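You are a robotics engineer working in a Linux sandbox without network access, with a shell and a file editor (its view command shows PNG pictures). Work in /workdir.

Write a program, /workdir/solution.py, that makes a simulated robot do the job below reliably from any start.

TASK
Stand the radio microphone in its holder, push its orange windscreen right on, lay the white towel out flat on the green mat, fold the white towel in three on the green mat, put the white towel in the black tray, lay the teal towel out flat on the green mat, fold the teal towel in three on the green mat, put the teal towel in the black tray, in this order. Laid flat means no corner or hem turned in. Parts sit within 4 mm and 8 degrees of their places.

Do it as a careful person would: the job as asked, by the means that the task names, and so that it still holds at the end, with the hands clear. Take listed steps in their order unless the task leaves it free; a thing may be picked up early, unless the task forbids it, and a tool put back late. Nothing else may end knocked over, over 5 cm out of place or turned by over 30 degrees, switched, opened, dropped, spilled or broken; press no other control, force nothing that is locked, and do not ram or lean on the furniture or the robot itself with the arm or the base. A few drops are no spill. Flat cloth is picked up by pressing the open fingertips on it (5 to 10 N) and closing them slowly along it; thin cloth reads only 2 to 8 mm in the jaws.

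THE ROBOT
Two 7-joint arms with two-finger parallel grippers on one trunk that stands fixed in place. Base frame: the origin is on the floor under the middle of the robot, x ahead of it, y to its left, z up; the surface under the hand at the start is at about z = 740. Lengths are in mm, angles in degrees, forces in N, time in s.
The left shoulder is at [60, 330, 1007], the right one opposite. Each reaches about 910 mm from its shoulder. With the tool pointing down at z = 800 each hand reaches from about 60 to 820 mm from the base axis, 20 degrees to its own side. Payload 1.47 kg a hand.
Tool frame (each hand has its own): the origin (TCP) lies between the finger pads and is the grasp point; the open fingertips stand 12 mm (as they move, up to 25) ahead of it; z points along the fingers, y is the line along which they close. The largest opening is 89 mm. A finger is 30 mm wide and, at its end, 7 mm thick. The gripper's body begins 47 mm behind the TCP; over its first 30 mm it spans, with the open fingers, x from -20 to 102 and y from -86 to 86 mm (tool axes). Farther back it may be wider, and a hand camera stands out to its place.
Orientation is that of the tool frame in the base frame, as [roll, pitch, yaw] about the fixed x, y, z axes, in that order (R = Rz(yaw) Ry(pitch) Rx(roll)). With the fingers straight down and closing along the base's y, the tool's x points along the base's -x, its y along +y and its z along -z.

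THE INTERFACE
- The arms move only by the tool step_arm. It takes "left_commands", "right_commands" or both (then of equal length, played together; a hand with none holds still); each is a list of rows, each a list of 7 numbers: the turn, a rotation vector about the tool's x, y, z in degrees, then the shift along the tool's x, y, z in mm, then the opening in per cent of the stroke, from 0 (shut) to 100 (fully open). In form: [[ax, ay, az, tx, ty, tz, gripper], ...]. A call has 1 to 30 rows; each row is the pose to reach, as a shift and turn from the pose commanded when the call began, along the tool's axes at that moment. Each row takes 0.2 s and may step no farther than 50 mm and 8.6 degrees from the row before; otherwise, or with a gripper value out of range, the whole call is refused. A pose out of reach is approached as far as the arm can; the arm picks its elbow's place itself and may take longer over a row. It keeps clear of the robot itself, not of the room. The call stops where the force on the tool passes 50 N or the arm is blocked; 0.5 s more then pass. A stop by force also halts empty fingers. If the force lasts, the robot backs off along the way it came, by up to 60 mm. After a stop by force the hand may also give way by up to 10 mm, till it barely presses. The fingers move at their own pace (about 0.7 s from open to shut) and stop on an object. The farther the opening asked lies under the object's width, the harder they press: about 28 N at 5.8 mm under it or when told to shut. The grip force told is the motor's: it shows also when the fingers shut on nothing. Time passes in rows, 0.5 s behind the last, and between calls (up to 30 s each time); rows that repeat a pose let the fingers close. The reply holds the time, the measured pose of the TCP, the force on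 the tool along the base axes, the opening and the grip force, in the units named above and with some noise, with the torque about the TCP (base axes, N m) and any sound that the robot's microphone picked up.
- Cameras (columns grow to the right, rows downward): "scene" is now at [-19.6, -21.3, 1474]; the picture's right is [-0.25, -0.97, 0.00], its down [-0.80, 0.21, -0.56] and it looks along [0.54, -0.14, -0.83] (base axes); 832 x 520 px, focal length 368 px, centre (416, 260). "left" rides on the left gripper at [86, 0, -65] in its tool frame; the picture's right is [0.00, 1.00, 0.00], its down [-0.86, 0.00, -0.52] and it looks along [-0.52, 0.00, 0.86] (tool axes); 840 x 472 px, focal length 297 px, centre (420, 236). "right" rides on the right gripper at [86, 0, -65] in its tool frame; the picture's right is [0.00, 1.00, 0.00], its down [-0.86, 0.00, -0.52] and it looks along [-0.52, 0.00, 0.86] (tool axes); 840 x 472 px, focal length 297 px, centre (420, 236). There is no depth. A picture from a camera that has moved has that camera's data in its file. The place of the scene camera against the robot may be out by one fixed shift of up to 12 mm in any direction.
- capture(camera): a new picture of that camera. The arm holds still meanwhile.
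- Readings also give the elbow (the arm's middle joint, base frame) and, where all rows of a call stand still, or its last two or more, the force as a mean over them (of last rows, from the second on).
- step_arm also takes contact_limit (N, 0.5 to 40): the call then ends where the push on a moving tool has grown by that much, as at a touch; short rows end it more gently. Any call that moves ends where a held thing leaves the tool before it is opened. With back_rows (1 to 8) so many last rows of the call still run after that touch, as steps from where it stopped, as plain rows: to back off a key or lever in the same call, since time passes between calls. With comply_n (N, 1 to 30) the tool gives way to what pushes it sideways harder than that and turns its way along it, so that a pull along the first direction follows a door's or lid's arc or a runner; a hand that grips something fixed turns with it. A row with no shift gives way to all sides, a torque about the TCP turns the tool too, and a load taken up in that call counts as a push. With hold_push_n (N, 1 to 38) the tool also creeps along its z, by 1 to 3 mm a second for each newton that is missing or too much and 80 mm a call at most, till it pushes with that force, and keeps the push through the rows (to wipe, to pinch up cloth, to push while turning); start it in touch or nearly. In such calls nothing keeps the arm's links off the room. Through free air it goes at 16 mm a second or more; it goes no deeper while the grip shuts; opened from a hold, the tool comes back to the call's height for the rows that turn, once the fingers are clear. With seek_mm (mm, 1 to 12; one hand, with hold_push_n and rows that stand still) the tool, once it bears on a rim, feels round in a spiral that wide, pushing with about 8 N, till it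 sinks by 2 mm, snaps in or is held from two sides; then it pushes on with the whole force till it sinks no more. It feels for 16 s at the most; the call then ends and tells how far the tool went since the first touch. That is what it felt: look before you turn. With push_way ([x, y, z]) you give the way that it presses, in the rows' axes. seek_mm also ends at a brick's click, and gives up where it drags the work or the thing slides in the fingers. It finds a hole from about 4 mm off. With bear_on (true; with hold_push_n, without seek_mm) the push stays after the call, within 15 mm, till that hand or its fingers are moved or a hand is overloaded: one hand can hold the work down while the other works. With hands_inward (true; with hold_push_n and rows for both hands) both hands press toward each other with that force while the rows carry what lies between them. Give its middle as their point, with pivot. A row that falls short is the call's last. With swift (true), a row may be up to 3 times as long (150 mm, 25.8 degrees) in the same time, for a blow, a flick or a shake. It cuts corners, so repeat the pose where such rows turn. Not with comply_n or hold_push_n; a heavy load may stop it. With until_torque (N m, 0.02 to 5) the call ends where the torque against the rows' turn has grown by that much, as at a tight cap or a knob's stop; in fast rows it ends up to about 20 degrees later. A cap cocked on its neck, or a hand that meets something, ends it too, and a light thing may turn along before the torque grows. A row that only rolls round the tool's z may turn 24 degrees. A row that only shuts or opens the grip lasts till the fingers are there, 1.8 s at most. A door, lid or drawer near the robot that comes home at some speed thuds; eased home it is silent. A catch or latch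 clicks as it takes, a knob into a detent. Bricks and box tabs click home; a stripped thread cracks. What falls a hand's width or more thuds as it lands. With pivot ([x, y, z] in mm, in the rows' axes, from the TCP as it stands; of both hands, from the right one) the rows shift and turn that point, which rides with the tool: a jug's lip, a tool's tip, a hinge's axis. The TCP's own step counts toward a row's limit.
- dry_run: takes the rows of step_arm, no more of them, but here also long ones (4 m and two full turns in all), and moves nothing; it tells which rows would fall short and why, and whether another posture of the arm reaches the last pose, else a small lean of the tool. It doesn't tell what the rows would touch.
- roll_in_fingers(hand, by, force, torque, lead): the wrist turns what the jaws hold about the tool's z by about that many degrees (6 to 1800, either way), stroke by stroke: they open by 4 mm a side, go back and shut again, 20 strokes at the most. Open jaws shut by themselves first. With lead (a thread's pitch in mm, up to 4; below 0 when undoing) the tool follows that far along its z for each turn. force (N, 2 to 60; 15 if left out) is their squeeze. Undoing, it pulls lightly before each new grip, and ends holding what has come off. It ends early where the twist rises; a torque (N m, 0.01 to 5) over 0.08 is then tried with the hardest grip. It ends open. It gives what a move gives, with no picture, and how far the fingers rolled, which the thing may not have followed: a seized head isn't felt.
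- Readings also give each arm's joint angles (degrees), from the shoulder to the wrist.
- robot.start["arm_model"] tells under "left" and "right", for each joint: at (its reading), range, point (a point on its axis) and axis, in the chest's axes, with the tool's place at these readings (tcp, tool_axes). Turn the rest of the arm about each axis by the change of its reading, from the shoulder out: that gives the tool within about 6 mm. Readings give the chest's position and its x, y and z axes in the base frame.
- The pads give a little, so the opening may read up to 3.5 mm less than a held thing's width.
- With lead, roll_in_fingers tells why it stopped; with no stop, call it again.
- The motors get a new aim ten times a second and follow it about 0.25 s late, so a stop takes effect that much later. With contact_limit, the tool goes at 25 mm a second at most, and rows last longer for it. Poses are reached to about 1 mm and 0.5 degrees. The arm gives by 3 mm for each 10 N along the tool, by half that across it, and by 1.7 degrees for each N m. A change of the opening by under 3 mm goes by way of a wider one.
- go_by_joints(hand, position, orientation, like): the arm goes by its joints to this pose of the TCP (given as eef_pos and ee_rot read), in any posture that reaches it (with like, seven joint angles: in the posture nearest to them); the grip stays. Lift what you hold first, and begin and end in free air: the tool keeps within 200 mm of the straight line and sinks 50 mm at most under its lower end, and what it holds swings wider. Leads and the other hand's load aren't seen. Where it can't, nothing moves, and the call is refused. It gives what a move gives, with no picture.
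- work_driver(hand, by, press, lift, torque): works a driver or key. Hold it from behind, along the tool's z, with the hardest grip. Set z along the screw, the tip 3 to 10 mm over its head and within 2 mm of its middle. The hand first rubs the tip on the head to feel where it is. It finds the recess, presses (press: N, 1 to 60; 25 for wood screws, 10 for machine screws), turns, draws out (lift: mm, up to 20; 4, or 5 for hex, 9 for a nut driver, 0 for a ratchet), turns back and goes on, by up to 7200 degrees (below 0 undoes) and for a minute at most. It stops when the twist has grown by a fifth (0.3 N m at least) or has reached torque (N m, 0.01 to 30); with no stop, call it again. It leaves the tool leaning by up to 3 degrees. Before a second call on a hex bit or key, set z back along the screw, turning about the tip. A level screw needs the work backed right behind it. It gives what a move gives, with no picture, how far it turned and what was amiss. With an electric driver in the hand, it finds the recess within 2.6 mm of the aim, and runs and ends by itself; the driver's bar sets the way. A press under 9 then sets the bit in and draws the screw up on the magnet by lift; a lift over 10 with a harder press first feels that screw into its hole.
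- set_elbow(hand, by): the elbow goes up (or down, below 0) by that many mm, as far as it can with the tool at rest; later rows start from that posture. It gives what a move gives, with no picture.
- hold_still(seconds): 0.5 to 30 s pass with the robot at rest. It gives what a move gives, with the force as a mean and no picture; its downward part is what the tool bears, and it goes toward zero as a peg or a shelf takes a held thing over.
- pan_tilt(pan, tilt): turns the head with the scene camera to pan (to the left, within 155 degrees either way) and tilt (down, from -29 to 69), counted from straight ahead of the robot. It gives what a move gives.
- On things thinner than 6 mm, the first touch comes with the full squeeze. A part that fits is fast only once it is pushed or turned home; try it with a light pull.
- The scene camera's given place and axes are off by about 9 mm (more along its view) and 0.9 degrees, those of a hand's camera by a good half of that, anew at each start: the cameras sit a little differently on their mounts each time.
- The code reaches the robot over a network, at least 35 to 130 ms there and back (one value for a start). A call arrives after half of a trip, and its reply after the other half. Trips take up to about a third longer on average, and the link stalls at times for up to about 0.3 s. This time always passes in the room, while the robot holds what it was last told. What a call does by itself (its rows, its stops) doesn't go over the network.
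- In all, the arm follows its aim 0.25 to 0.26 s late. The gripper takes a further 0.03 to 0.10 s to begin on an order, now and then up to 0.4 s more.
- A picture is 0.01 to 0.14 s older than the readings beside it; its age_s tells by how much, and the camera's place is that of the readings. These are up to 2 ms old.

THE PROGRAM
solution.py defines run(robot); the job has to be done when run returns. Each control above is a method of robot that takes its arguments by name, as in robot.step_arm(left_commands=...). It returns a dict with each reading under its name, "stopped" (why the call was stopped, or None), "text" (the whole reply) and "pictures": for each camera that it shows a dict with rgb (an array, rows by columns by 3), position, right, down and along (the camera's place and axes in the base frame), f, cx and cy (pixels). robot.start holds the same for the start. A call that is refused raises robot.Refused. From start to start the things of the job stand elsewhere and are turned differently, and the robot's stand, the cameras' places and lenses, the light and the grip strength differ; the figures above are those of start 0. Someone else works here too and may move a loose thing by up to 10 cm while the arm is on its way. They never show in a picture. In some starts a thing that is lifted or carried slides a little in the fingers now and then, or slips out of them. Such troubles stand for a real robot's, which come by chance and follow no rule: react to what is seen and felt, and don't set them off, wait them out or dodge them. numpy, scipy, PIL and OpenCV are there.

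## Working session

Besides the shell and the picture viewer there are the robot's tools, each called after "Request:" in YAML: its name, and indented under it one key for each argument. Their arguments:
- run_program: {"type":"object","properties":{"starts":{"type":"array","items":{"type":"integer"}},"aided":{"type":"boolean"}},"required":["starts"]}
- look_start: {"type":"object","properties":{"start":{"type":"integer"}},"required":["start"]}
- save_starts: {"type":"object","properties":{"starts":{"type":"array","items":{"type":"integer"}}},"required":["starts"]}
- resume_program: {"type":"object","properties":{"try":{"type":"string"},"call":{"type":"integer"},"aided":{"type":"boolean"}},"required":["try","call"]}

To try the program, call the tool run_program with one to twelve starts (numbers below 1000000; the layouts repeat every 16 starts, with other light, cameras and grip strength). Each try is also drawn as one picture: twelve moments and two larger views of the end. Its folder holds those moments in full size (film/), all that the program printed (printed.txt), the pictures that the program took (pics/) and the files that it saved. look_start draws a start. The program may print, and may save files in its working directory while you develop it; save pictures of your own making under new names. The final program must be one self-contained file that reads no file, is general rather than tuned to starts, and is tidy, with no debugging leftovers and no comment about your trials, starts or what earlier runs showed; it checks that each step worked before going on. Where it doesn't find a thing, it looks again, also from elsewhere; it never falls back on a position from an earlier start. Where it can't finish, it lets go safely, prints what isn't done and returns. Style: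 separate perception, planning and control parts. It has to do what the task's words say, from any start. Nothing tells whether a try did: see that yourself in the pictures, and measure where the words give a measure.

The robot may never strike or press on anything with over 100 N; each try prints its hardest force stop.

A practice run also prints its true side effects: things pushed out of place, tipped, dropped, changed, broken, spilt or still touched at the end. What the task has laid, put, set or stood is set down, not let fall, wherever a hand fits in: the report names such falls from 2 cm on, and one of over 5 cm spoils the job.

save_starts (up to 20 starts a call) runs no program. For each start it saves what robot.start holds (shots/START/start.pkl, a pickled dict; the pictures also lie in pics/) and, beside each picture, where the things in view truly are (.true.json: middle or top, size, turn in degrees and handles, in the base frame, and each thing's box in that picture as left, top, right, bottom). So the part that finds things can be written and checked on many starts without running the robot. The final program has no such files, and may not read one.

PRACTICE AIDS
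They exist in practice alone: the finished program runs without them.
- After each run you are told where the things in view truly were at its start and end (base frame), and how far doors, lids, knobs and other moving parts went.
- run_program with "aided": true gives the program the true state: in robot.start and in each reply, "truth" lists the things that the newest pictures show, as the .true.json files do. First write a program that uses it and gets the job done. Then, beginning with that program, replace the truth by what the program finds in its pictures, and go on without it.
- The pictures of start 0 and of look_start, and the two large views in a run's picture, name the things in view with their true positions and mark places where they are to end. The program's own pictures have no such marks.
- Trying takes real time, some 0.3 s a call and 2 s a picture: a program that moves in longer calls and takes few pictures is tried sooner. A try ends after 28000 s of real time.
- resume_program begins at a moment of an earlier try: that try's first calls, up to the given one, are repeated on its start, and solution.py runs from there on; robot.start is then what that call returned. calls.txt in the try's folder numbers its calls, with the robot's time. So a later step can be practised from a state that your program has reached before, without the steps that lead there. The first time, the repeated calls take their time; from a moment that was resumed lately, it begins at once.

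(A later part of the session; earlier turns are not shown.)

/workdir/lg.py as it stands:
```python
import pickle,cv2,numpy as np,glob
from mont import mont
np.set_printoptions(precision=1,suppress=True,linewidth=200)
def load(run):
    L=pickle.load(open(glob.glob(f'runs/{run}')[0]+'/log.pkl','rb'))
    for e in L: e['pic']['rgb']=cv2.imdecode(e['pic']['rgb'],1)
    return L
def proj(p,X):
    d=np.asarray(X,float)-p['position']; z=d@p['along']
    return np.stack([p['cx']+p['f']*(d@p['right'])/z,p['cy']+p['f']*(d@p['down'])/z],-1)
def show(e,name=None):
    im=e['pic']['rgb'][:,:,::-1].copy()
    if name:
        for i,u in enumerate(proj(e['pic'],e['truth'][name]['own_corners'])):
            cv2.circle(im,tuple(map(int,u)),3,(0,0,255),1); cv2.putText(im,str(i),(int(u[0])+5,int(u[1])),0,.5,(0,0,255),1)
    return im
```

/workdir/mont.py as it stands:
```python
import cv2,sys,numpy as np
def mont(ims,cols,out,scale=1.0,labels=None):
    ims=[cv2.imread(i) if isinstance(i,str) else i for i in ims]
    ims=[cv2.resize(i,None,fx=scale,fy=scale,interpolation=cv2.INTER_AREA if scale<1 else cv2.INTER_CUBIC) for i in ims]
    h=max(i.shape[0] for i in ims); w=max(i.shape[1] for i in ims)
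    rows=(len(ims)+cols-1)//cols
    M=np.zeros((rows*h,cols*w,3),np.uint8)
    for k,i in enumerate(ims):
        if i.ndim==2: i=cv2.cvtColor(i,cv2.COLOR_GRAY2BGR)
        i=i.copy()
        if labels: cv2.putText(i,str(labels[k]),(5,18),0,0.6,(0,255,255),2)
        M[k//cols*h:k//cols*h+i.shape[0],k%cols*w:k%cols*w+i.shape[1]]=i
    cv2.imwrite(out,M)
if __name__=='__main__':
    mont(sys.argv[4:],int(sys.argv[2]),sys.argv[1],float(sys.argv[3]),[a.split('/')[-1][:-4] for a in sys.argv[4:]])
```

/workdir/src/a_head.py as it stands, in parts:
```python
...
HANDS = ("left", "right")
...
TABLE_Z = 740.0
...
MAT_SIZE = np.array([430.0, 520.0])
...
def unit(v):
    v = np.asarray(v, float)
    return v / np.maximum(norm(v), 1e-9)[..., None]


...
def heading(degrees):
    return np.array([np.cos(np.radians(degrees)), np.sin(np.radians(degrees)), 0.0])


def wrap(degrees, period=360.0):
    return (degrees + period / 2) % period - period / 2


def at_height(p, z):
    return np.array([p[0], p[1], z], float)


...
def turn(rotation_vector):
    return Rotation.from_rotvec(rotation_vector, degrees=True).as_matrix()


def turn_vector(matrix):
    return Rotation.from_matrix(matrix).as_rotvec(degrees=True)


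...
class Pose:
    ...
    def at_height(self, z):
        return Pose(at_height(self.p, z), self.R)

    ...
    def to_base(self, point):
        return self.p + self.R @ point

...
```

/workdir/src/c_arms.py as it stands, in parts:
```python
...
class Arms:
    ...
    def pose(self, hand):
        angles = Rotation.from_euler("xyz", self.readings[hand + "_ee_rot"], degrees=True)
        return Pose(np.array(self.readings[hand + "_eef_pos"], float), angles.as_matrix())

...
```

```bash
cd /workdir; cut -c1-250 runs/004_start1/trace.txt | grep -v capture; python3 -c "
from lg import *
ims=[]
for r in (1,4,3,6):
    L=load(f'004_start{r}')
    s=[show(e,'white towel' if r in (1,4) else 'teal towel')[100:420,280:600] for e in L if e['cam']=='scene']
    ims+=s+[s[0]*0]*(6-len(s))
mont(ims,6,'tmp/a.png',1)
"
```

```text
#1 go_b t=4/4  L [399.7, 330.3, 999.9] f[-0.1, -0.3, 0.0] gap 88.8/0 
#2 go_b t=7/8  R [399.7, -470.2, 999.8] f[-0.7, -0.9, -1.0] gap 88.8/0 
#3 step7 t=9/12  R [412.9, -600.3, 779.3] f[-1.1, -0.4, 0.2] gap 45.2/0 
#4 step2 t=10/16 {'hold_push_n': 7} R [412.8, -600.1, 774.2] f[0.5, 0.1, 0.1] gap 45.2/0 
#5 step6 t=18/46 {'hold_push_n': 7} R [414.9, -600.6, 770.6] f[-0.0, 1.2, 6.0] gap 5.2/4 
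#7 step23 t=23/70  R [402.0, 128.3, 1177.5] f[0.2, -0.9, -0.5] gap 2.7/28 
[[465.0, 104.0, 867.0], [349.0, 89.0, 791.0], [456.0, 147.0, 975.0], [439.0, 79.0, 1163.0]] 0.13 1163.0
#9 step19 t=28/94  R [398.4, -291.7, 775.6] f[-0.4, 0.6, 0.7] gap 2.7/28 
#10 step2 t=30/100  L [400.1, 329.9, 999.9] f[-0.2, -0.2, 0.0] gap 44.7/0 R [398.3, -291.4, 775.8] f[-0.1, 0.1, 0.1] gap 44.8/0 
#11 step15 t=33/107  L [400.7, 259.5, 1030.0] f[0.5, -0.2, -0.4] gap 44.7/0 R [401.6, -400.1, 1026.3] f[0.0, 0.4, -0.1] gap 44.8/0 
[[461.0, -83.0, 743.0], [355.0, 43.0, 748.0], [498.0, -126.0, 743.0], [390.0, -313.0, 743.0]] 0.41 774.0
#15 step10 t=37/118  L [397.4, -18.5, 775.5] f[-0.3, 0.0, -0.1] gap 44.7/0 R [386.7, -292.5, 776.5] f[-0.3, 0.1, -0.3] gap 44.8/0 
#16 step2 t=38/123 {'hold_push_n': 7} L [397.6, -18.7, 770.2] f[0.2, 0.5, 1.2] gap 45.2/0 R [387.1, -292.2, 771.3] f[0.1, 0.3, 0.8] gap 44.8/0 
#17 step6 t=46/173 {'hold_push_n': 7} L [398.1, -19.5, 770.4] f[-0.4, 0.0, 7.1] gap 7.8/11 R [389.2, -291.4, 771.7] f[1.1, 1.1, 6.8] gap 3.2/28 
#20 step8 t=48/193  L [500.8, 78.9, 1024.9] f[-0.2, -0.7, 0.3] gap 6.7/8 R [499.7, -220.7, 1026.9] f[0.1, 0.7, -1.0] gap 2.6/28 
#21 step4 t=50/200  L [499.9, 88.7, 1025.0] f[0.1, -0.9, -0.2] gap 6.7/8 R [499.9, -230.2, 1026.5] f[0.2, 1.1, -0.3] gap 2.6/28 
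span 320.0 tension 0.97
#22 step4 t=51/206  L [500.0, 97.2, 1026.3] f[-0.2, -4.1, -0.3] gap 6.7/8 R [499.4, -238.1, 1026.1] f[-0.1, 4.0, -0.1] gap 2.6/28 
span 340.0 tension 4.055
[[514.0, 28.0, 870.0], [463.0, 123.0, 935.0], [528.0, -79.0, 942.0], [503.0, -250.0, 931.0]] 0.19 1038.0
#25 step15 t=55/229  L [283.0, 97.3, 774.7] f[2.4, -4.0, 8.6] gap 6.4/7 R [280.5, -239.4, 772.4] f[0.9, 3.8, 2.8] gap 2.6/28 
#26 step2 t=57/241  L [283.6, 96.0, 777.0] f[-0.4, -0.4, 1.0] gap 45.1/0 R [281.6, -238.6, 773.9] f[-0.0, 0.4, -0.0] gap 44.7/0 
#27 step9 t=60/247  L [401.1, 258.9, 1023.5] f[1.2, 0.3, 0.1] gap 45.1/0 R [397.1, -399.8, 1029.7] f[-0.1, 0.6, -0.2] gap 44.7/0 
[[439.0, 50.0, 743.0], [304.0, 130.0, 743.0], [318.0, -83.0, 748.0], [343.0, -230.0, 744.0]] 0.56 773.0
#31 step9 t=63/255  L [418.7, 36.5, 778.4] f[-0.7, 0.0, 0.3] gap 45.1/0 R [335.5, -205.9, 773.5] f[-0.3, 0.2, 0.0] gap 44.7/0 
#32 step2 t=64/258 {'hold_push_n': 7} L [419.0, 36.2, 773.1] f[0.3, 0.1, -0.2] gap 45.1/0 R [336.1, -205.7, 768.0] f[0.4, 0.0, 0.7] gap 45.1/1 
#33 step6 t=68/274 {'hold_push_n': 7} L [419.1, 35.7, 768.0] f[-1.0, 0.4, 6.6] gap 5.0/28 R [337.5, -204.9, 768.0] f[-1.1, 0.2, 7.0] gap 4.8/28 
#36 step9 t=70/292  L [503.1, 41.6, 1095.3] f[0.6, 0.7, 0.0] gap 5.0/28 R [498.7, -179.7, 1097.3] f[0.9, -0.1, 0.1] gap 4.5/28 
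#37 step4 t=72/298  L [502.0, 51.1, 1095.6] f[-0.1, 0.1, -0.2] gap 5.0/28 R [498.6, -189.0, 1097.4] f[-0.0, -0.2, -0.2] gap 4.5/28 
span 240.0 tension -0.135
#38 step4 t=73/303  L [502.2, 61.7, 1096.0] f[-0.0, -0.5, -0.4] gap 5.0/28 R [498.6, -198.9, 1097.9] f[-0.4, 0.7, -0.5] gap 4.5/28 
span 260.0 tension 0.605
#39 step4 t=74/310  L [499.9, 66.2, 1096.7] f[0.0, -9.2, -0.3] gap 5.0/28 R [497.2, -203.9, 1097.2] f[0.2, 9.0, 0.0] gap 4.5/28 
span 280.0 tension 9.114999999999998
[[501.0, 85.0, 1073.0], [499.0, 78.0, 804.0], [482.0, -215.0, 807.0], [498.0, -223.0, 1074.0]] 0.06 1087.0
#42 step19 t=79/334  L [264.3, 66.0, 772.2] f[0.4, -12.6, 0.2] gap 5.0/28 R [262.9, -206.4, 776.3] f[-0.1, 11.9, -0.3] gap 4.5/28 
#43 step2 t=82/345  L [265.5, 62.1, 773.5] f[-0.1, -0.4, 0.0] gap 44.7/0 R [264.5, -203.8, 777.8] f[-0.0, 0.4, 0.1] gap 44.5/0 
#44 step10 t=86/351  L [390.9, 264.7, 1026.5] f[0.3, 0.7, 0.8] gap 44.7/0 R [399.8, -403.9, 1028.9] f[-0.5, 0.2, 0.0] gap 44.5/0 
[[234.0, 79.0, 753.0], [527.0, 74.0, 743.0], [523.0, -222.0, 745.0], [226.0, -217.0, 750.0]] 1.0 755.0Traceback (most recent call last):
  File "<string>", line 7, in <module>
    ims+=s+[s[0]*0]*(6-len(s))
            ~^^^
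IndexError: list index out of range
```

View /workdir/tmp/a.png

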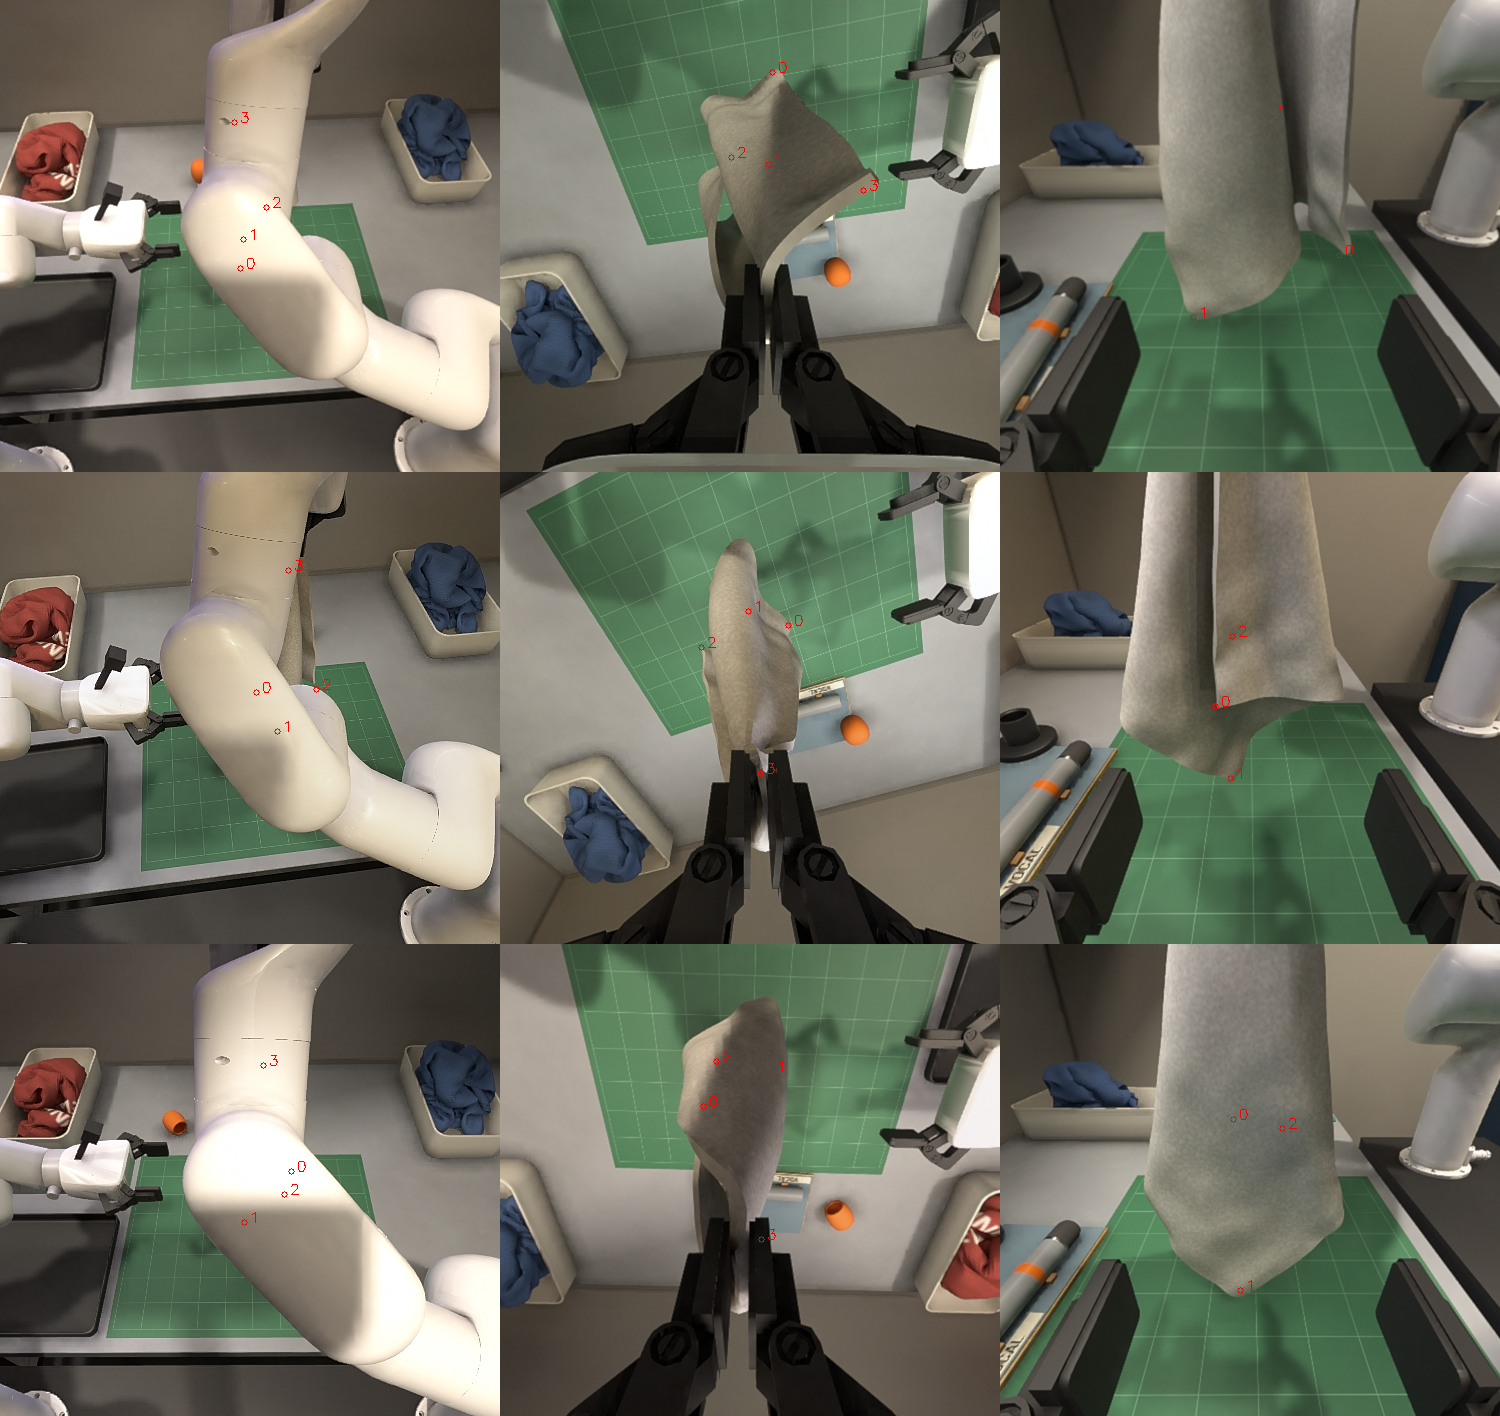

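```bash
cd /workdir; rm -f tmp/a.png; python3 -c "
from lg import *
ims=[]
for r in (1,3,6):
    L=load(f'004_start{r}')
    s=[show(e,'white towel' if r in (1,4) else 'teal towel')[130:420,290:600] for e in L if e['cam']=='scene']
    ims+=s[1:]
    print(r,len(s),L[-1]['read']['right_joint angles'],L[-1]['read']['right_elbow'])
mont(ims,4,'tmp/a.png',1.2)
"; for r in 3 6; do grep -E '^\[|span|hold_push' runs/004_start$r/trace.txt | cut -c1-200; done
```

```text
1 6 [-8.9, -25.3, -2.2, 131.0, -2.2, 74.6, 79.5] [-19.3, -319.8, 1294.7]
3 3 [-12.5, -7.4, 12.8, 114.8, 2.0, 73.0, 89.9] [77.6, -320.4, 1304.4]
6 3 [-7.4, -6.7, 12.7, 114.9, 2.4, 71.8, 94.4] [78.3, -323.2, 1303.8]
#4 step2 t=13/18 {'hold_push_n': 7} R [267.2, -733.1, 771.8] f[-0.2, -0.1, -0.2] gap 45.0/0 
#5 step6 t=16/34 {'hold_push_n': 7} R [269.0, -734.5, 768.0] f[0.6, -0.2, 5.5] gap 3.4/18 
[[433.0, 136.0, 747.0], [339.0, 34.0, 897.0], [405.0, 78.0, 1152.0], [445.0, 125.0, 880.0]] 0.11 1161.0
[[444.0, -9.0, 752.0], [375.0, -204.0, 743.0], [399.0, -354.0, 743.0], [479.0, -197.0, 743.0]] 0.55 773.0
#17 step2 t=39/116 {'hold_push_n': 7} L [469.2, -70.7, 771.3] f[-0.0, -0.4, -0.3] gap 44.7/0 R [402.3, -333.0, 771.2] f[-0.0, 0.1, 0.1] gap 44.6/0 
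#18 step6 t=43/139 {'hold_push_n': 7} L [469.4, -71.9, 768.4] f[-1.8, 0.0, 6.8] gap 0.0/23 R [403.9, -332.4, 768.1] f[0.5, 0.1, 7.0] gap 4.1/21 
span 320.0 tension -0.039999999999999994
span 340.0 tension -0.2
span 360.0 tension -0.16
span 380.0 tension 0.1
span 400.0 tension 0.15
[[481.0, -95.0, 763.0], [500.0, -337.0, 759.0], [498.0, -347.0, 1006.0], [532.0, -319.0, 747.0]] 0.2 1009.0
#4 step2 t=13/17 {'hold_push_n': 7} R [299.6, -742.3, 771.1] f[-0.3, 0.0, -0.0] gap 45.4/0 
#5 step6 t=21/50 {'hold_push_n': 7} R [301.3, -744.7, 768.1] f[0.3, -0.0, 6.2] gap 2.5/26 
[[441.0, 96.0, 755.0], [368.0, 28.0, 887.0], [404.0, 81.0, 1157.0], [453.0, 123.0, 903.0]] 0.12 1164.0
[[428.0, -5.0, 743.0], [393.0, -168.0, 743.0], [398.0, -361.0, 743.0], [453.0, -216.0, 743.0]] 0.41 775.0
#17 step2 t=44/145 {'hold_push_n': 7} L [458.2, -66.9, 772.6] f[-0.2, -0.6, 2.4] gap 44.9/1 R [398.9, -341.1, 769.7] f[0.3, -0.1, -0.2] gap 44.3/0 
#18 step6 t=54/205 {'hold_push_n': 7} L [458.3, -67.5, 773.1] f[-1.4, -0.2, 6.9] gap 10.0/24 R [400.9, -341.7, 768.3] f[1.2, -0.4, 7.2] gap 7.0/6 
span 321.9431403426811 tension 2.4534172200741517
[[505.0, 98.0, 958.0], [482.0, -63.0, 852.0], [500.0, -301.0, 996.0], [502.0, -68.0, 847.0]] 0.16 1027.0
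```

View /workdir/tmp/a.png

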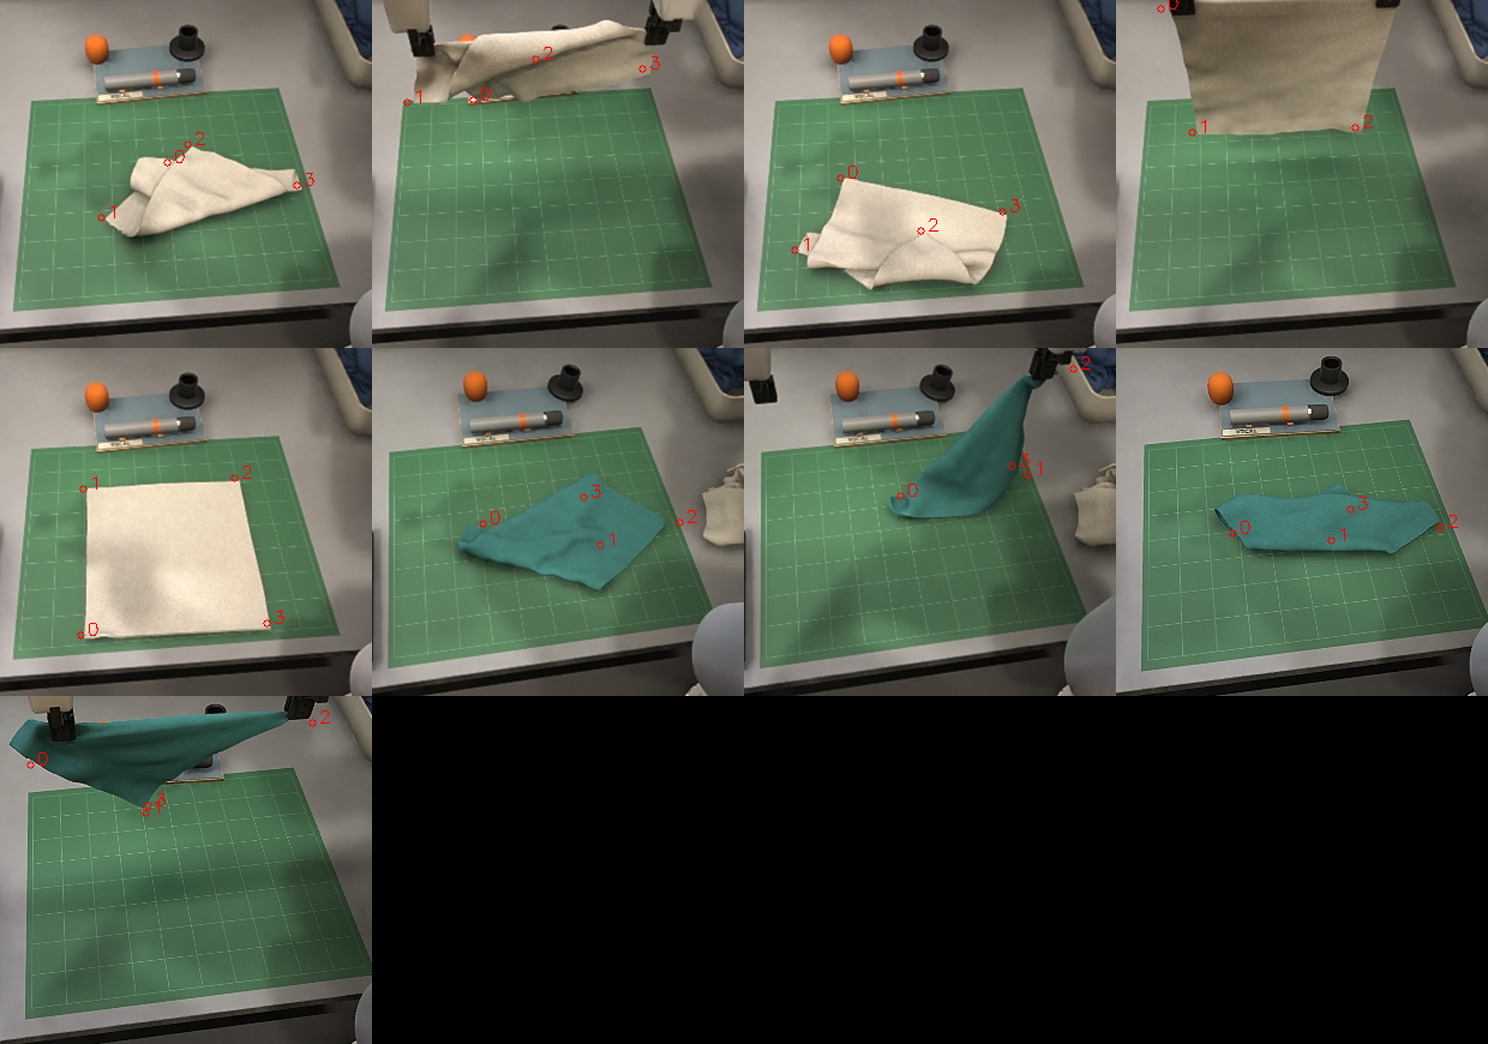

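```bash
cd /workdir; cat > src/b_view.py <<'E'
# ----------------------------------------------------------------------------
# Perception: cameras and colours
# ----------------------------------------------------------------------------

@dataclass
class Patch:
    """A level rectangle of the table as a picture: rows run along x, columns along y."""
    origin: np.ndarray
    shape: tuple
    step: float = 1.0

    @classmethod
    def around(cls, centre, size, step=1.0):
        size = np.broadcast_to(size, 2)
        return cls(np.asarray(centre[:2]) - size / 2, tuple((size / step).astype(int) + 1), step)

    def place(self, cells, z=TABLE_Z):
        xy = self.origin + np.asarray(cells, float) * self.step
        return np.concatenate([xy, np.full(xy.shape[:-1] + (1,), z)], axis=-1)

    def places(self, z=TABLE_Z):
        return self.place(np.moveaxis(np.indices(self.shape), 0, -1), z)

    def read(self, image, places):
        cells = (np.asarray(places)[..., :2] - self.origin) / self.step
        return sample(image, cells[..., ::-1])


def sample(image, pixels):
    """Values of a one-channel image at (column, row) places between its pixels."""
    pixels = np.asarray(pixels, float)
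    values = ndimage.map_coordinates(np.asarray(image, np.float32), pixels.reshape(-1, 2).T[::-1],
                                     order=1, mode="nearest")
    return values.reshape(pixels.shape[:-1])


class View:
    """One picture with its camera; `mount` corrects the camera's turn and shift."""

    def __init__(self, camera, picture, mount=np.zeros(6)):
        self.camera = camera
        self.rgb = np.asarray(picture["rgb"])
        axes = np.column_stack([picture[name] for name in ("right", "down", "along")])
        self.given = Pose(np.array(picture["position"], float), turn(turn_vector(axes)))
        self.focal = picture["f"]
        self.centre = np.array([picture["cx"], picture["cy"]]) - 0.5
        self.remount(mount)
        smooth = cv2.GaussianBlur(self.rgb.astype(np.float32), (0, 0), 0.7)
        red, green, blue = np.moveaxis(np.log(smooth + 4), -1, 0)
        self.smooth = smooth
        self.brightness = smooth.mean(axis=-1)
        self.redness, self.blueness = red - green, blue - green

    def remount(self, mount):
        self.pose = Pose(self.given.to_base(mount[3:]), self.given.R @ turn(mount[:3]))

    def project(self, points):
        local = (np.asarray(points) - self.pose.p) @ self.pose.R
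        return self.centre + self.focal * local[..., :2] / np.maximum(local[..., 2:], 1.0)

    def shows(self, points, margin=3):
        pixels = self.project(points)
        return np.all((pixels >= margin) & (pixels < np.array(self.rgb.shape[1::-1]) - margin), axis=-1)

    def rays(self, pixels):
        offsets = (np.asarray(pixels, float) - self.centre) / self.focal
        return unit(np.concatenate([offsets, np.ones(offsets.shape[:-1] + (1,))], axis=-1) @ self.pose.R.T)

    def on_level(self, pixels, z):
        rays = self.rays(pixels)
        return self.pose.p + rays * (z - self.pose.p[2]) / np.minimum(rays[..., 2:], -1e-3)

    def from_above(self, image, patch, z=TABLE_Z, outside=np.nan):
        pixels = self.project(patch.places(z)).astype(np.float32)
        return cv2.remap(np.asarray(image, np.float32), pixels, None, cv2.INTER_LINEAR, borderValue=[outside] * 4)


def disc(radius):
    return cv2.getStructuringElement(cv2.MORPH_ELLIPSE, (2 * radius + 1, 2 * radius + 1))


def opened(mask, radius):
    return cv2.morphologyEx(mask.astype(np.uint8), cv2.MORPH_OPEN, disc(radius)) > 0


def closed(mask, radius):
    return cv2.morphologyEx(mask.astype(np.uint8), cv2.MORPH_CLOSE, disc(radius)) > 0


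def grown(mask, radius):
    return cv2.dilate(mask.astype(np.uint8), disc(radius)) > 0


def blobs(mask, least_area):
    """The connected parts of a mask, largest first."""
    _, labels, stats, _ = cv2.connectedComponentsWithStats(mask.astype(np.uint8), connectivity=4)
    areas = stats[1:, cv2.CC_STAT_AREA]
    return [labels == 1 + index for index in np.argsort(-areas) if areas[index] >= least_area]


def depth_inside(mask):
    """Distance to the mask's edge in pixels, positive inside."""
    inside, outside = (cv2.distanceTransform(part.astype(np.uint8), cv2.DIST_L2, cv2.DIST_MASK_PRECISE)
                       for part in (mask, ~mask))
    return np.clip(np.where(mask, inside - 0.5, 0.5 - outside), -1e3, 1e3)


E
cat > dev.py <<'E'
import pickle,json,glob,os
from lg import load,mont
for f in sorted(glob.glob('/workdir/src/[ab]_*.py'))+sorted(glob.glob('/workdir/src/b[0-9]_*.py'))+['/workdir/src/p_kin.py']+sorted(glob.glob('/workdir/src/p[0-9]_*.py')):
    exec(compile(open(f).read(),f,'exec'))
def start(i):
    s=pickle.load(open(f'/workdir/shots/{i}/start.pkl','rb')); T={}
    for c in ('scene','left','right'):
        for t in json.load(open(f'/workdir/shots/{i}/pics/000_{c}.true.json'))['things']: T[t['name']]=t
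    return s,T
def bgr(a): return np.ascontiguousarray(np.nan_to_num(a).clip(0,255).astype(np.uint8)[:,:,::-1])
if os.path.exists('/workdir/tmp/a.png'): os.remove('/workdir/tmp/a.png')
E
cat > t2.py <<'E'
from dev import *
np.set_printoptions(precision=2)
A={}
for i in range(16):
    s,T=start(i)
    for c,p in s['pictures'].items():
        v=View(c,p); m=np.array(T['green mat']['top'])
        for n,X in dict(mat=m+[120,20,0],table=m+[170,-330,0],table2=m+[170,330,0],white=T['white towel']['centre'],teal=T['teal towel']['centre'],tray=T['black tray']['centre'] if 'black tray' in T else m*9,wind=T['foam windscreen']['centre'],hold=T['microphone holder']['centre']).items():
            if not v.shows(X,8): continue
            u=v.project(X).astype(int); w=np.s_[u[1]-3:u[1]+4,u[0]-3:u[0]+4]
            A.setdefault(n,[]).append([np.median(a[w]) for a in (v.redness,v.blueness,v.brightness)])
for n,a in A.items(): print(n,len(a),*np.percentile(a,[0,10,50,90,100],axis=0).T)
L=load('004_start1'); ims=[]
for e in [L[i] for i in (2,3,4,9,10,11)]:
    v=View(e['cam'],e['pic']); ims.append(bgr(v.from_above(v.rgb,Patch.around([425,-70],np.array([480,580]))))[::-1,::-1])
mont(ims,3,'tmp/a.png',0.9)
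E
python3 t2.py
```

```text
mat 45 [-0.55 -0.44 -0.4  -0.36 -0.34] [-0.38 -0.36 -0.34 -0.3  -0.26] [ 86.38  89.85 104.88 128.6  137.72]
table 45 [-0.04  0.01  0.05  0.07  0.1 ] [-0.1  -0.09 -0.07 -0.04 -0.03] [ 92.71 101.25 137.12 161.11 187.07]
table2 45 [-0.07 -0.01  0.03  0.07  0.11] [-0.12 -0.08 -0.05 -0.02  0.04] [136.07 145.95 165.85 188.25 204.08]
white 30 [-0.01  0.04  0.08  0.11  0.13] [-0.18 -0.18 -0.16 -0.13 -0.12] [ 69.64 111.12 178.41 208.97 228.39]
teal 20 [-0.7  -0.6  -0.55 -0.51 -0.46] [-0.13 -0.13 -0.11 -0.08 -0.05] [ 50.95  55.72  70.31  92.86 104.22]
tray 28 [-0.01  0.02  0.06  0.09  0.11] [-0.1  -0.09 -0.07 -0.04  0.  ] [ 55.43  57.46  74.9   83.34 104.75]
wind 48 [0.01 0.12 0.68 0.74 1.38] [-1.35 -0.98 -0.94 -0.16  0.03] [ 16.57  26.15  99.99 129.82 140.74]
hold 46 [-0.14 -0.02  0.03  0.09  0.12] [-0.28 -0.15 -0.09 -0.04  0.01] [15.01 19.15 25.15 34.89 39.54]
```

View /workdir/tmp/a.png

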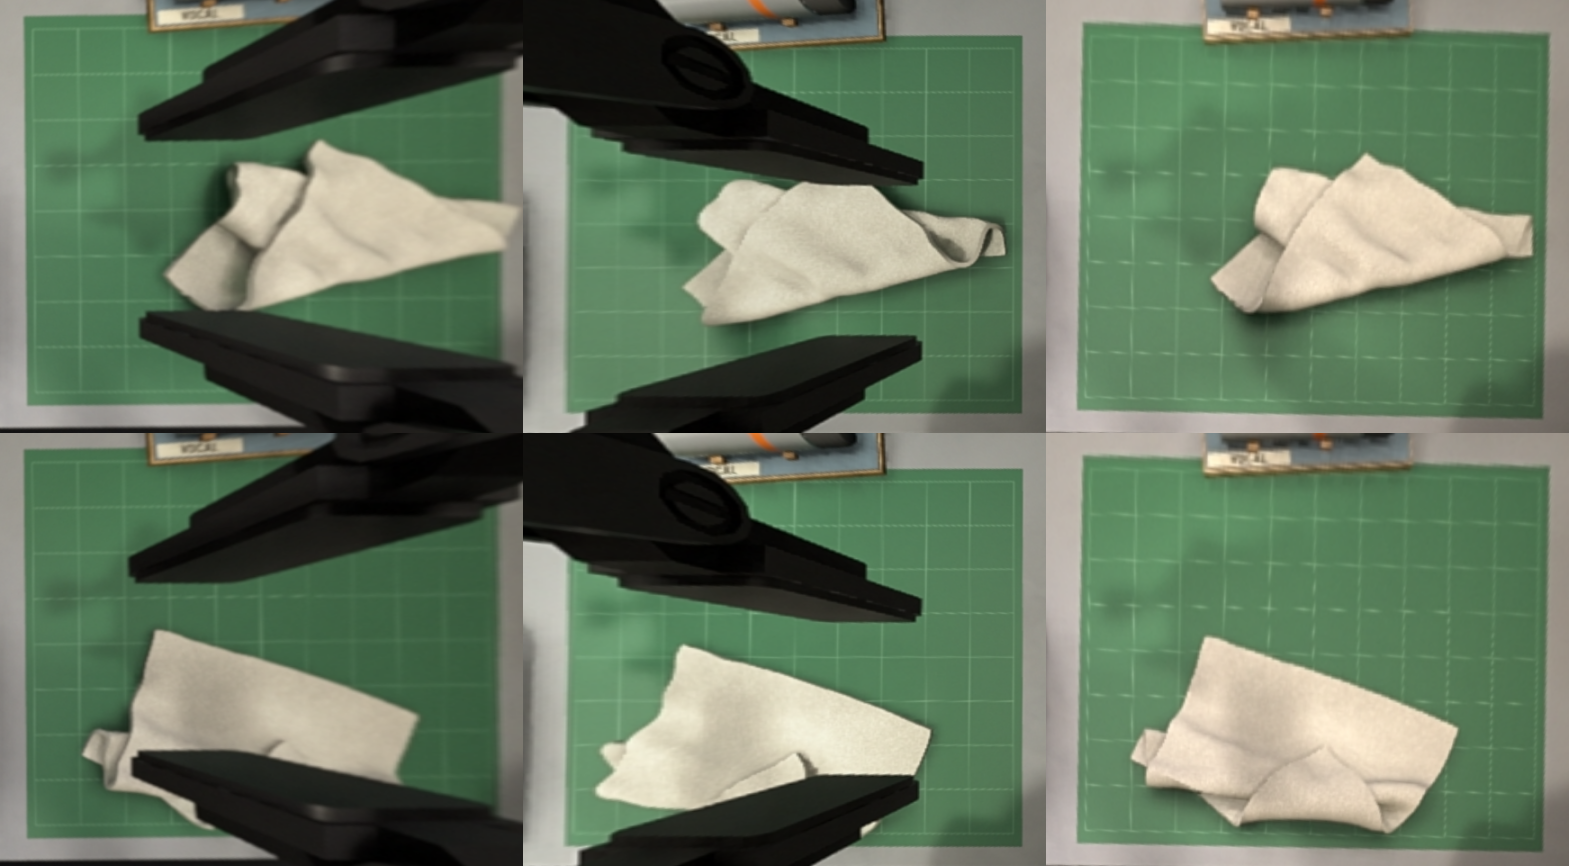

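```bash
cd /workdir; cat > src/b1_mat.py <<'E'
# ----------------------------------------------------------------------------
# Perception: the mat, which also serves to calibrate the cameras
# ----------------------------------------------------------------------------

@dataclass
class Rectangle:
    centre: np.ndarray
    yaw: float
    size: np.ndarray

    @classmethod
    def enclosing(cls, places):
        """The smallest rectangle round the places, its first side the one nearer to the x axis."""
        centre, size, yaw = cv2.minAreaRect(np.ascontiguousarray(places[:, :2], np.float32))
        swapped = abs(wrap(yaw, 180)) > 45
        return cls(at_height(centre, TABLE_Z), wrap(yaw, 90), np.array(size[::-1] if swapped else size))

    @property
    def axes(self):
        return np.array([heading(self.yaw), heading(self.yaw + 90)])

    def to_base(self, local):
        return self.centre + np.asarray(local, float) @ self.axes

    def to_local(self, places):
        return (places - self.centre) @ self.axes.T

    def margin(self, places):
        """How far the places lie inside the rectangle."""
        return np.min(self.size / 2 - np.abs(self.to_local(places)), axis=-1)


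def mat_coloured(view):
    return (view.redness < -0.2) & (view.blueness < -0.21) & (view.brightness > 25)


def find_mat(view):
    patch = Patch.around([450, -100], np.array([900, 1500]), step=3)
    parts = blobs(opened(view.from_above(mat_coloured(view), patch, outside=0) > 0.5, 3), 1500)
    if not parts:
        return None
    found = Rectangle.enclosing(patch.place(np.argwhere(np.any(parts, axis=0))))
    return Rectangle(found.centre, found.yaw, MAT_SIZE) if np.all(abs(found.size - MAT_SIZE) < 45) else None


def mat_marks(view, mat, with_grid):
    """Pixels on the mat's edges and grid lines, as rows of (column, row, mat axis, place on that axis)."""
    reach = 8 if with_grid else 30
    across, along = np.arange(-reach, reach + 0.1, 0.5), np.arange(-15.0, 16, 2)
    greenness = view.smooth[..., 1] - view.smooth[..., 0]
    green, marks = mat_coloured(view), []
    for axis in (0, 1):
        half, other = mat.size[axis] / 2, mat.size[1 - axis] / 2 // 50 * 50
        grid = np.arange(-150.0, 151, 50) if with_grid else []
        for line, station in itertools.product([-half, half, *grid], np.arange(25 - other, other, 50)):
            outward = mat.axes[axis] * (np.sign(line) or 1)
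            middle = mat.centre + line * mat.axes[axis] + station * mat.axes[1 - axis]
            places = middle + across[:, None, None] * outward + along[:, None] * mat.axes[1 - axis]
            if not view.shows(places).all():
                continue
            pixels = view.project(places)
            on_mat, brightness = sample(green, pixels).mean(axis=1), sample(view.brightness, pixels)
            if brightness.min() < 40:
                continue
            if abs(line) == half:
                if on_mat[:4].min() < 0.9 or on_mat[-4:].max() > 0.1:
                    continue
                rise = -np.gradient(sample(greenness, pixels).mean(axis=1))
            else:
                rise = brightness.mean(axis=1)
                rise = rise - np.linspace(rise[:4].mean(), rise[-4:].mean(), len(rise))
                if on_mat[[0, -1]].min() < 0.9 or not 3 < rise.max() < 90:
                    continue
            weights = np.maximum(rise - 0.5 * rise.max(), 0)
            offset = np.average(across, weights=weights)
            if np.average((across - offset) ** 2, weights=weights) < 9:
                marks.append([*view.project(middle + offset * outward), axis, line])
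    return np.array(marks).reshape(-1, 4)


def calibrate(views, mat):
    """Fits the mat's place and each camera's mounting error to pictures of the mat."""
    cameras = ("scene",) + HANDS
    spread = np.repeat([[1.0, 12.0], [0.5, 4.0], [0.5, 4.0]], 3, axis=1).ravel()

    def apply(values):
        mounts = dict(zip(cameras, values[3:].reshape(3, 6)))
        for view in views:
            view.remount(mounts[view.camera])
        return Rectangle(at_height(values, TABLE_Z), values[2], MAT_SIZE), mounts

    def misfit(values, all_marks):
        trial, _ = apply(values)
        errors = [values[3:] / spread]
        for view, marks in zip(views, all_marks):
            local = trial.to_local(view.on_level(marks[:, :2], TABLE_Z))
            errors.append(np.where(marks[:, 2] == 0, *local.T) - marks[:, 3])
        return np.concatenate(errors)

    values = np.r_[mat.centre[:2], mat.yaw, np.zeros(18)]
    for with_grid in (False, True):
        mat, _ = apply(values)
        all_marks = [mat_marks(view, mat, with_grid) for view in views]
        values = least_squares(misfit, values, args=(all_marks,), loss="soft_l1", x_scale="jac").x
    return apply(values)


E
cat > t3.py <<'E'
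from dev import *
import time
for r in (1,3,6):
    L=load(f'004_start{r}'); s,T=start(r)
    V=[View(c,p) for c,p in s['pictures'].items() if c!='scene']+[View(e['cam'],e['pic']) for e in L[2:5]]
    t=time.time(); m=find_mat(V[-1]); m2,mo=calibrate(V,m); print(m.centre,m2.centre,m2.yaw,mo,time.time()-t)
    for v in V:
        k=mat_marks(v,m2,True)
        if len(k)==0: continue
        loc=m2.to_local(v.on_level(k[:,:2],740)); e=np.where(k[:,2]==0,*loc.T)-k[:,3]; ed=abs(k[:,3])>200
        print('  ',v.camera,len(k),'grid %.2f edge %.2f bias %.2f'%(e[~ed].std(),e[ed].std(),(e*np.sign(k[:,3]))[ed].mean()))
E
python3 t3.py
```

```text
[420.1 -75.6 740. ] [424.7 -69.5 740. ] -0.038787526149714126 {'scene': array([-0.1, -0.1, -1. , -7.9, -5.6, -0.1]), 'left': array([ 0.2, -0.6,  0.4, -1.8,  2.4,  2.9]), 'right': array([-0.2, -0.3, -0.1, -5.3,  3.9, -6.5])} 0.6107890605926514
   right 125 grid 0.20 edge 0.25 bias -0.27
   left 110 grid 0.21 edge 0.40 bias -0.43
   left 57 grid 0.38 edge 0.19 bias -0.23
   right 55 grid 0.31 edge 0.26 bias -0.08
   scene 119 grid 0.32 edge 0.36 bias -0.28
[430.5 -98.5 740. ] [ 425.7 -120.1  740. ] 0.029334901342601333 {'scene': array([  0.2,   1. ,  -0.4,   3.8,   3.7, -15.9]), 'left': array([-0.2,  0. ,  0.5,  0.4, -2.5,  4.9]), 'right': array([ 0.1,  0.1,  0.3, -0.6, -5.7,  4.3])} 0.45578956604003906
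   right 104 grid 0.21 edge 0.28 bias 0.01
   left 110 grid 0.25 edge 0.13 bias -0.19
   left 55 grid 0.36 edge 0.18 bias -0.07
   right 53 grid 0.29 edge 0.18 bias 0.06
   scene 109 grid 0.26 edge 0.38 bias -0.28
[ 434.7 -117.9  740. ] [ 425.5 -119.8  740. ] 0.07179588462324063 {'scene': array([ 0.2,  0.2,  0.3,  1.7, 10.1,  9.7]), 'left': array([ 0.2,  0.4, -0.3, -3. ,  0.9, -4.9]), 'right': array([-0.1,  0.6, -0.1, -4.7, -0.5, -2.1])} 0.3862168788909912
   right 116 grid 0.35 edge 0.25 bias 0.06
   left 112 grid 0.25 edge 0.18 bias -0.19
   left 58 grid 0.35 edge 0.15 bias 0.00
   right 61 grid 0.38 edge 0.31 bias 0.05
   scene 117 grid 0.17 edge 0.18 bias -0.10
```

```bash
cd /workdir; cat > t2.py <<'E'
from dev import *
ims=[];b=[]
for i,c in [(0,'scene'),(4,'scene'),(6,'scene'),(11,'scene'),(7,'right'),(6,'right'),(11,'right'),(3,'right')]:
    s,T=start(i); v=View(c,s['pictures'][c]); P=Patch.around(T['white towel']['centre'],400,2)
    ims.append(bgr(v.from_above(v.rgb,P)))
    y=v.from_above(cv2.GaussianBlur(v.blueness,(0,0),1),P); r=v.from_above(cv2.GaussianBlur(v.redness,(0,0),1),P); ok=r>-0.1
    y=y-np.median(y[ok]); r=r-np.median(r[ok])
    b.append((bgr(np.dstack([100-y*1500]*3)),bgr(np.dstack([100+r*1500]*3)),bgr(np.dstack([100-(y+r)*1500]*3))))
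mont(ims+[x[k] for k in range(3) for x in b],8,'tmp/a.png',1)
E
python3 t2.py
```

```text
(no output)
```

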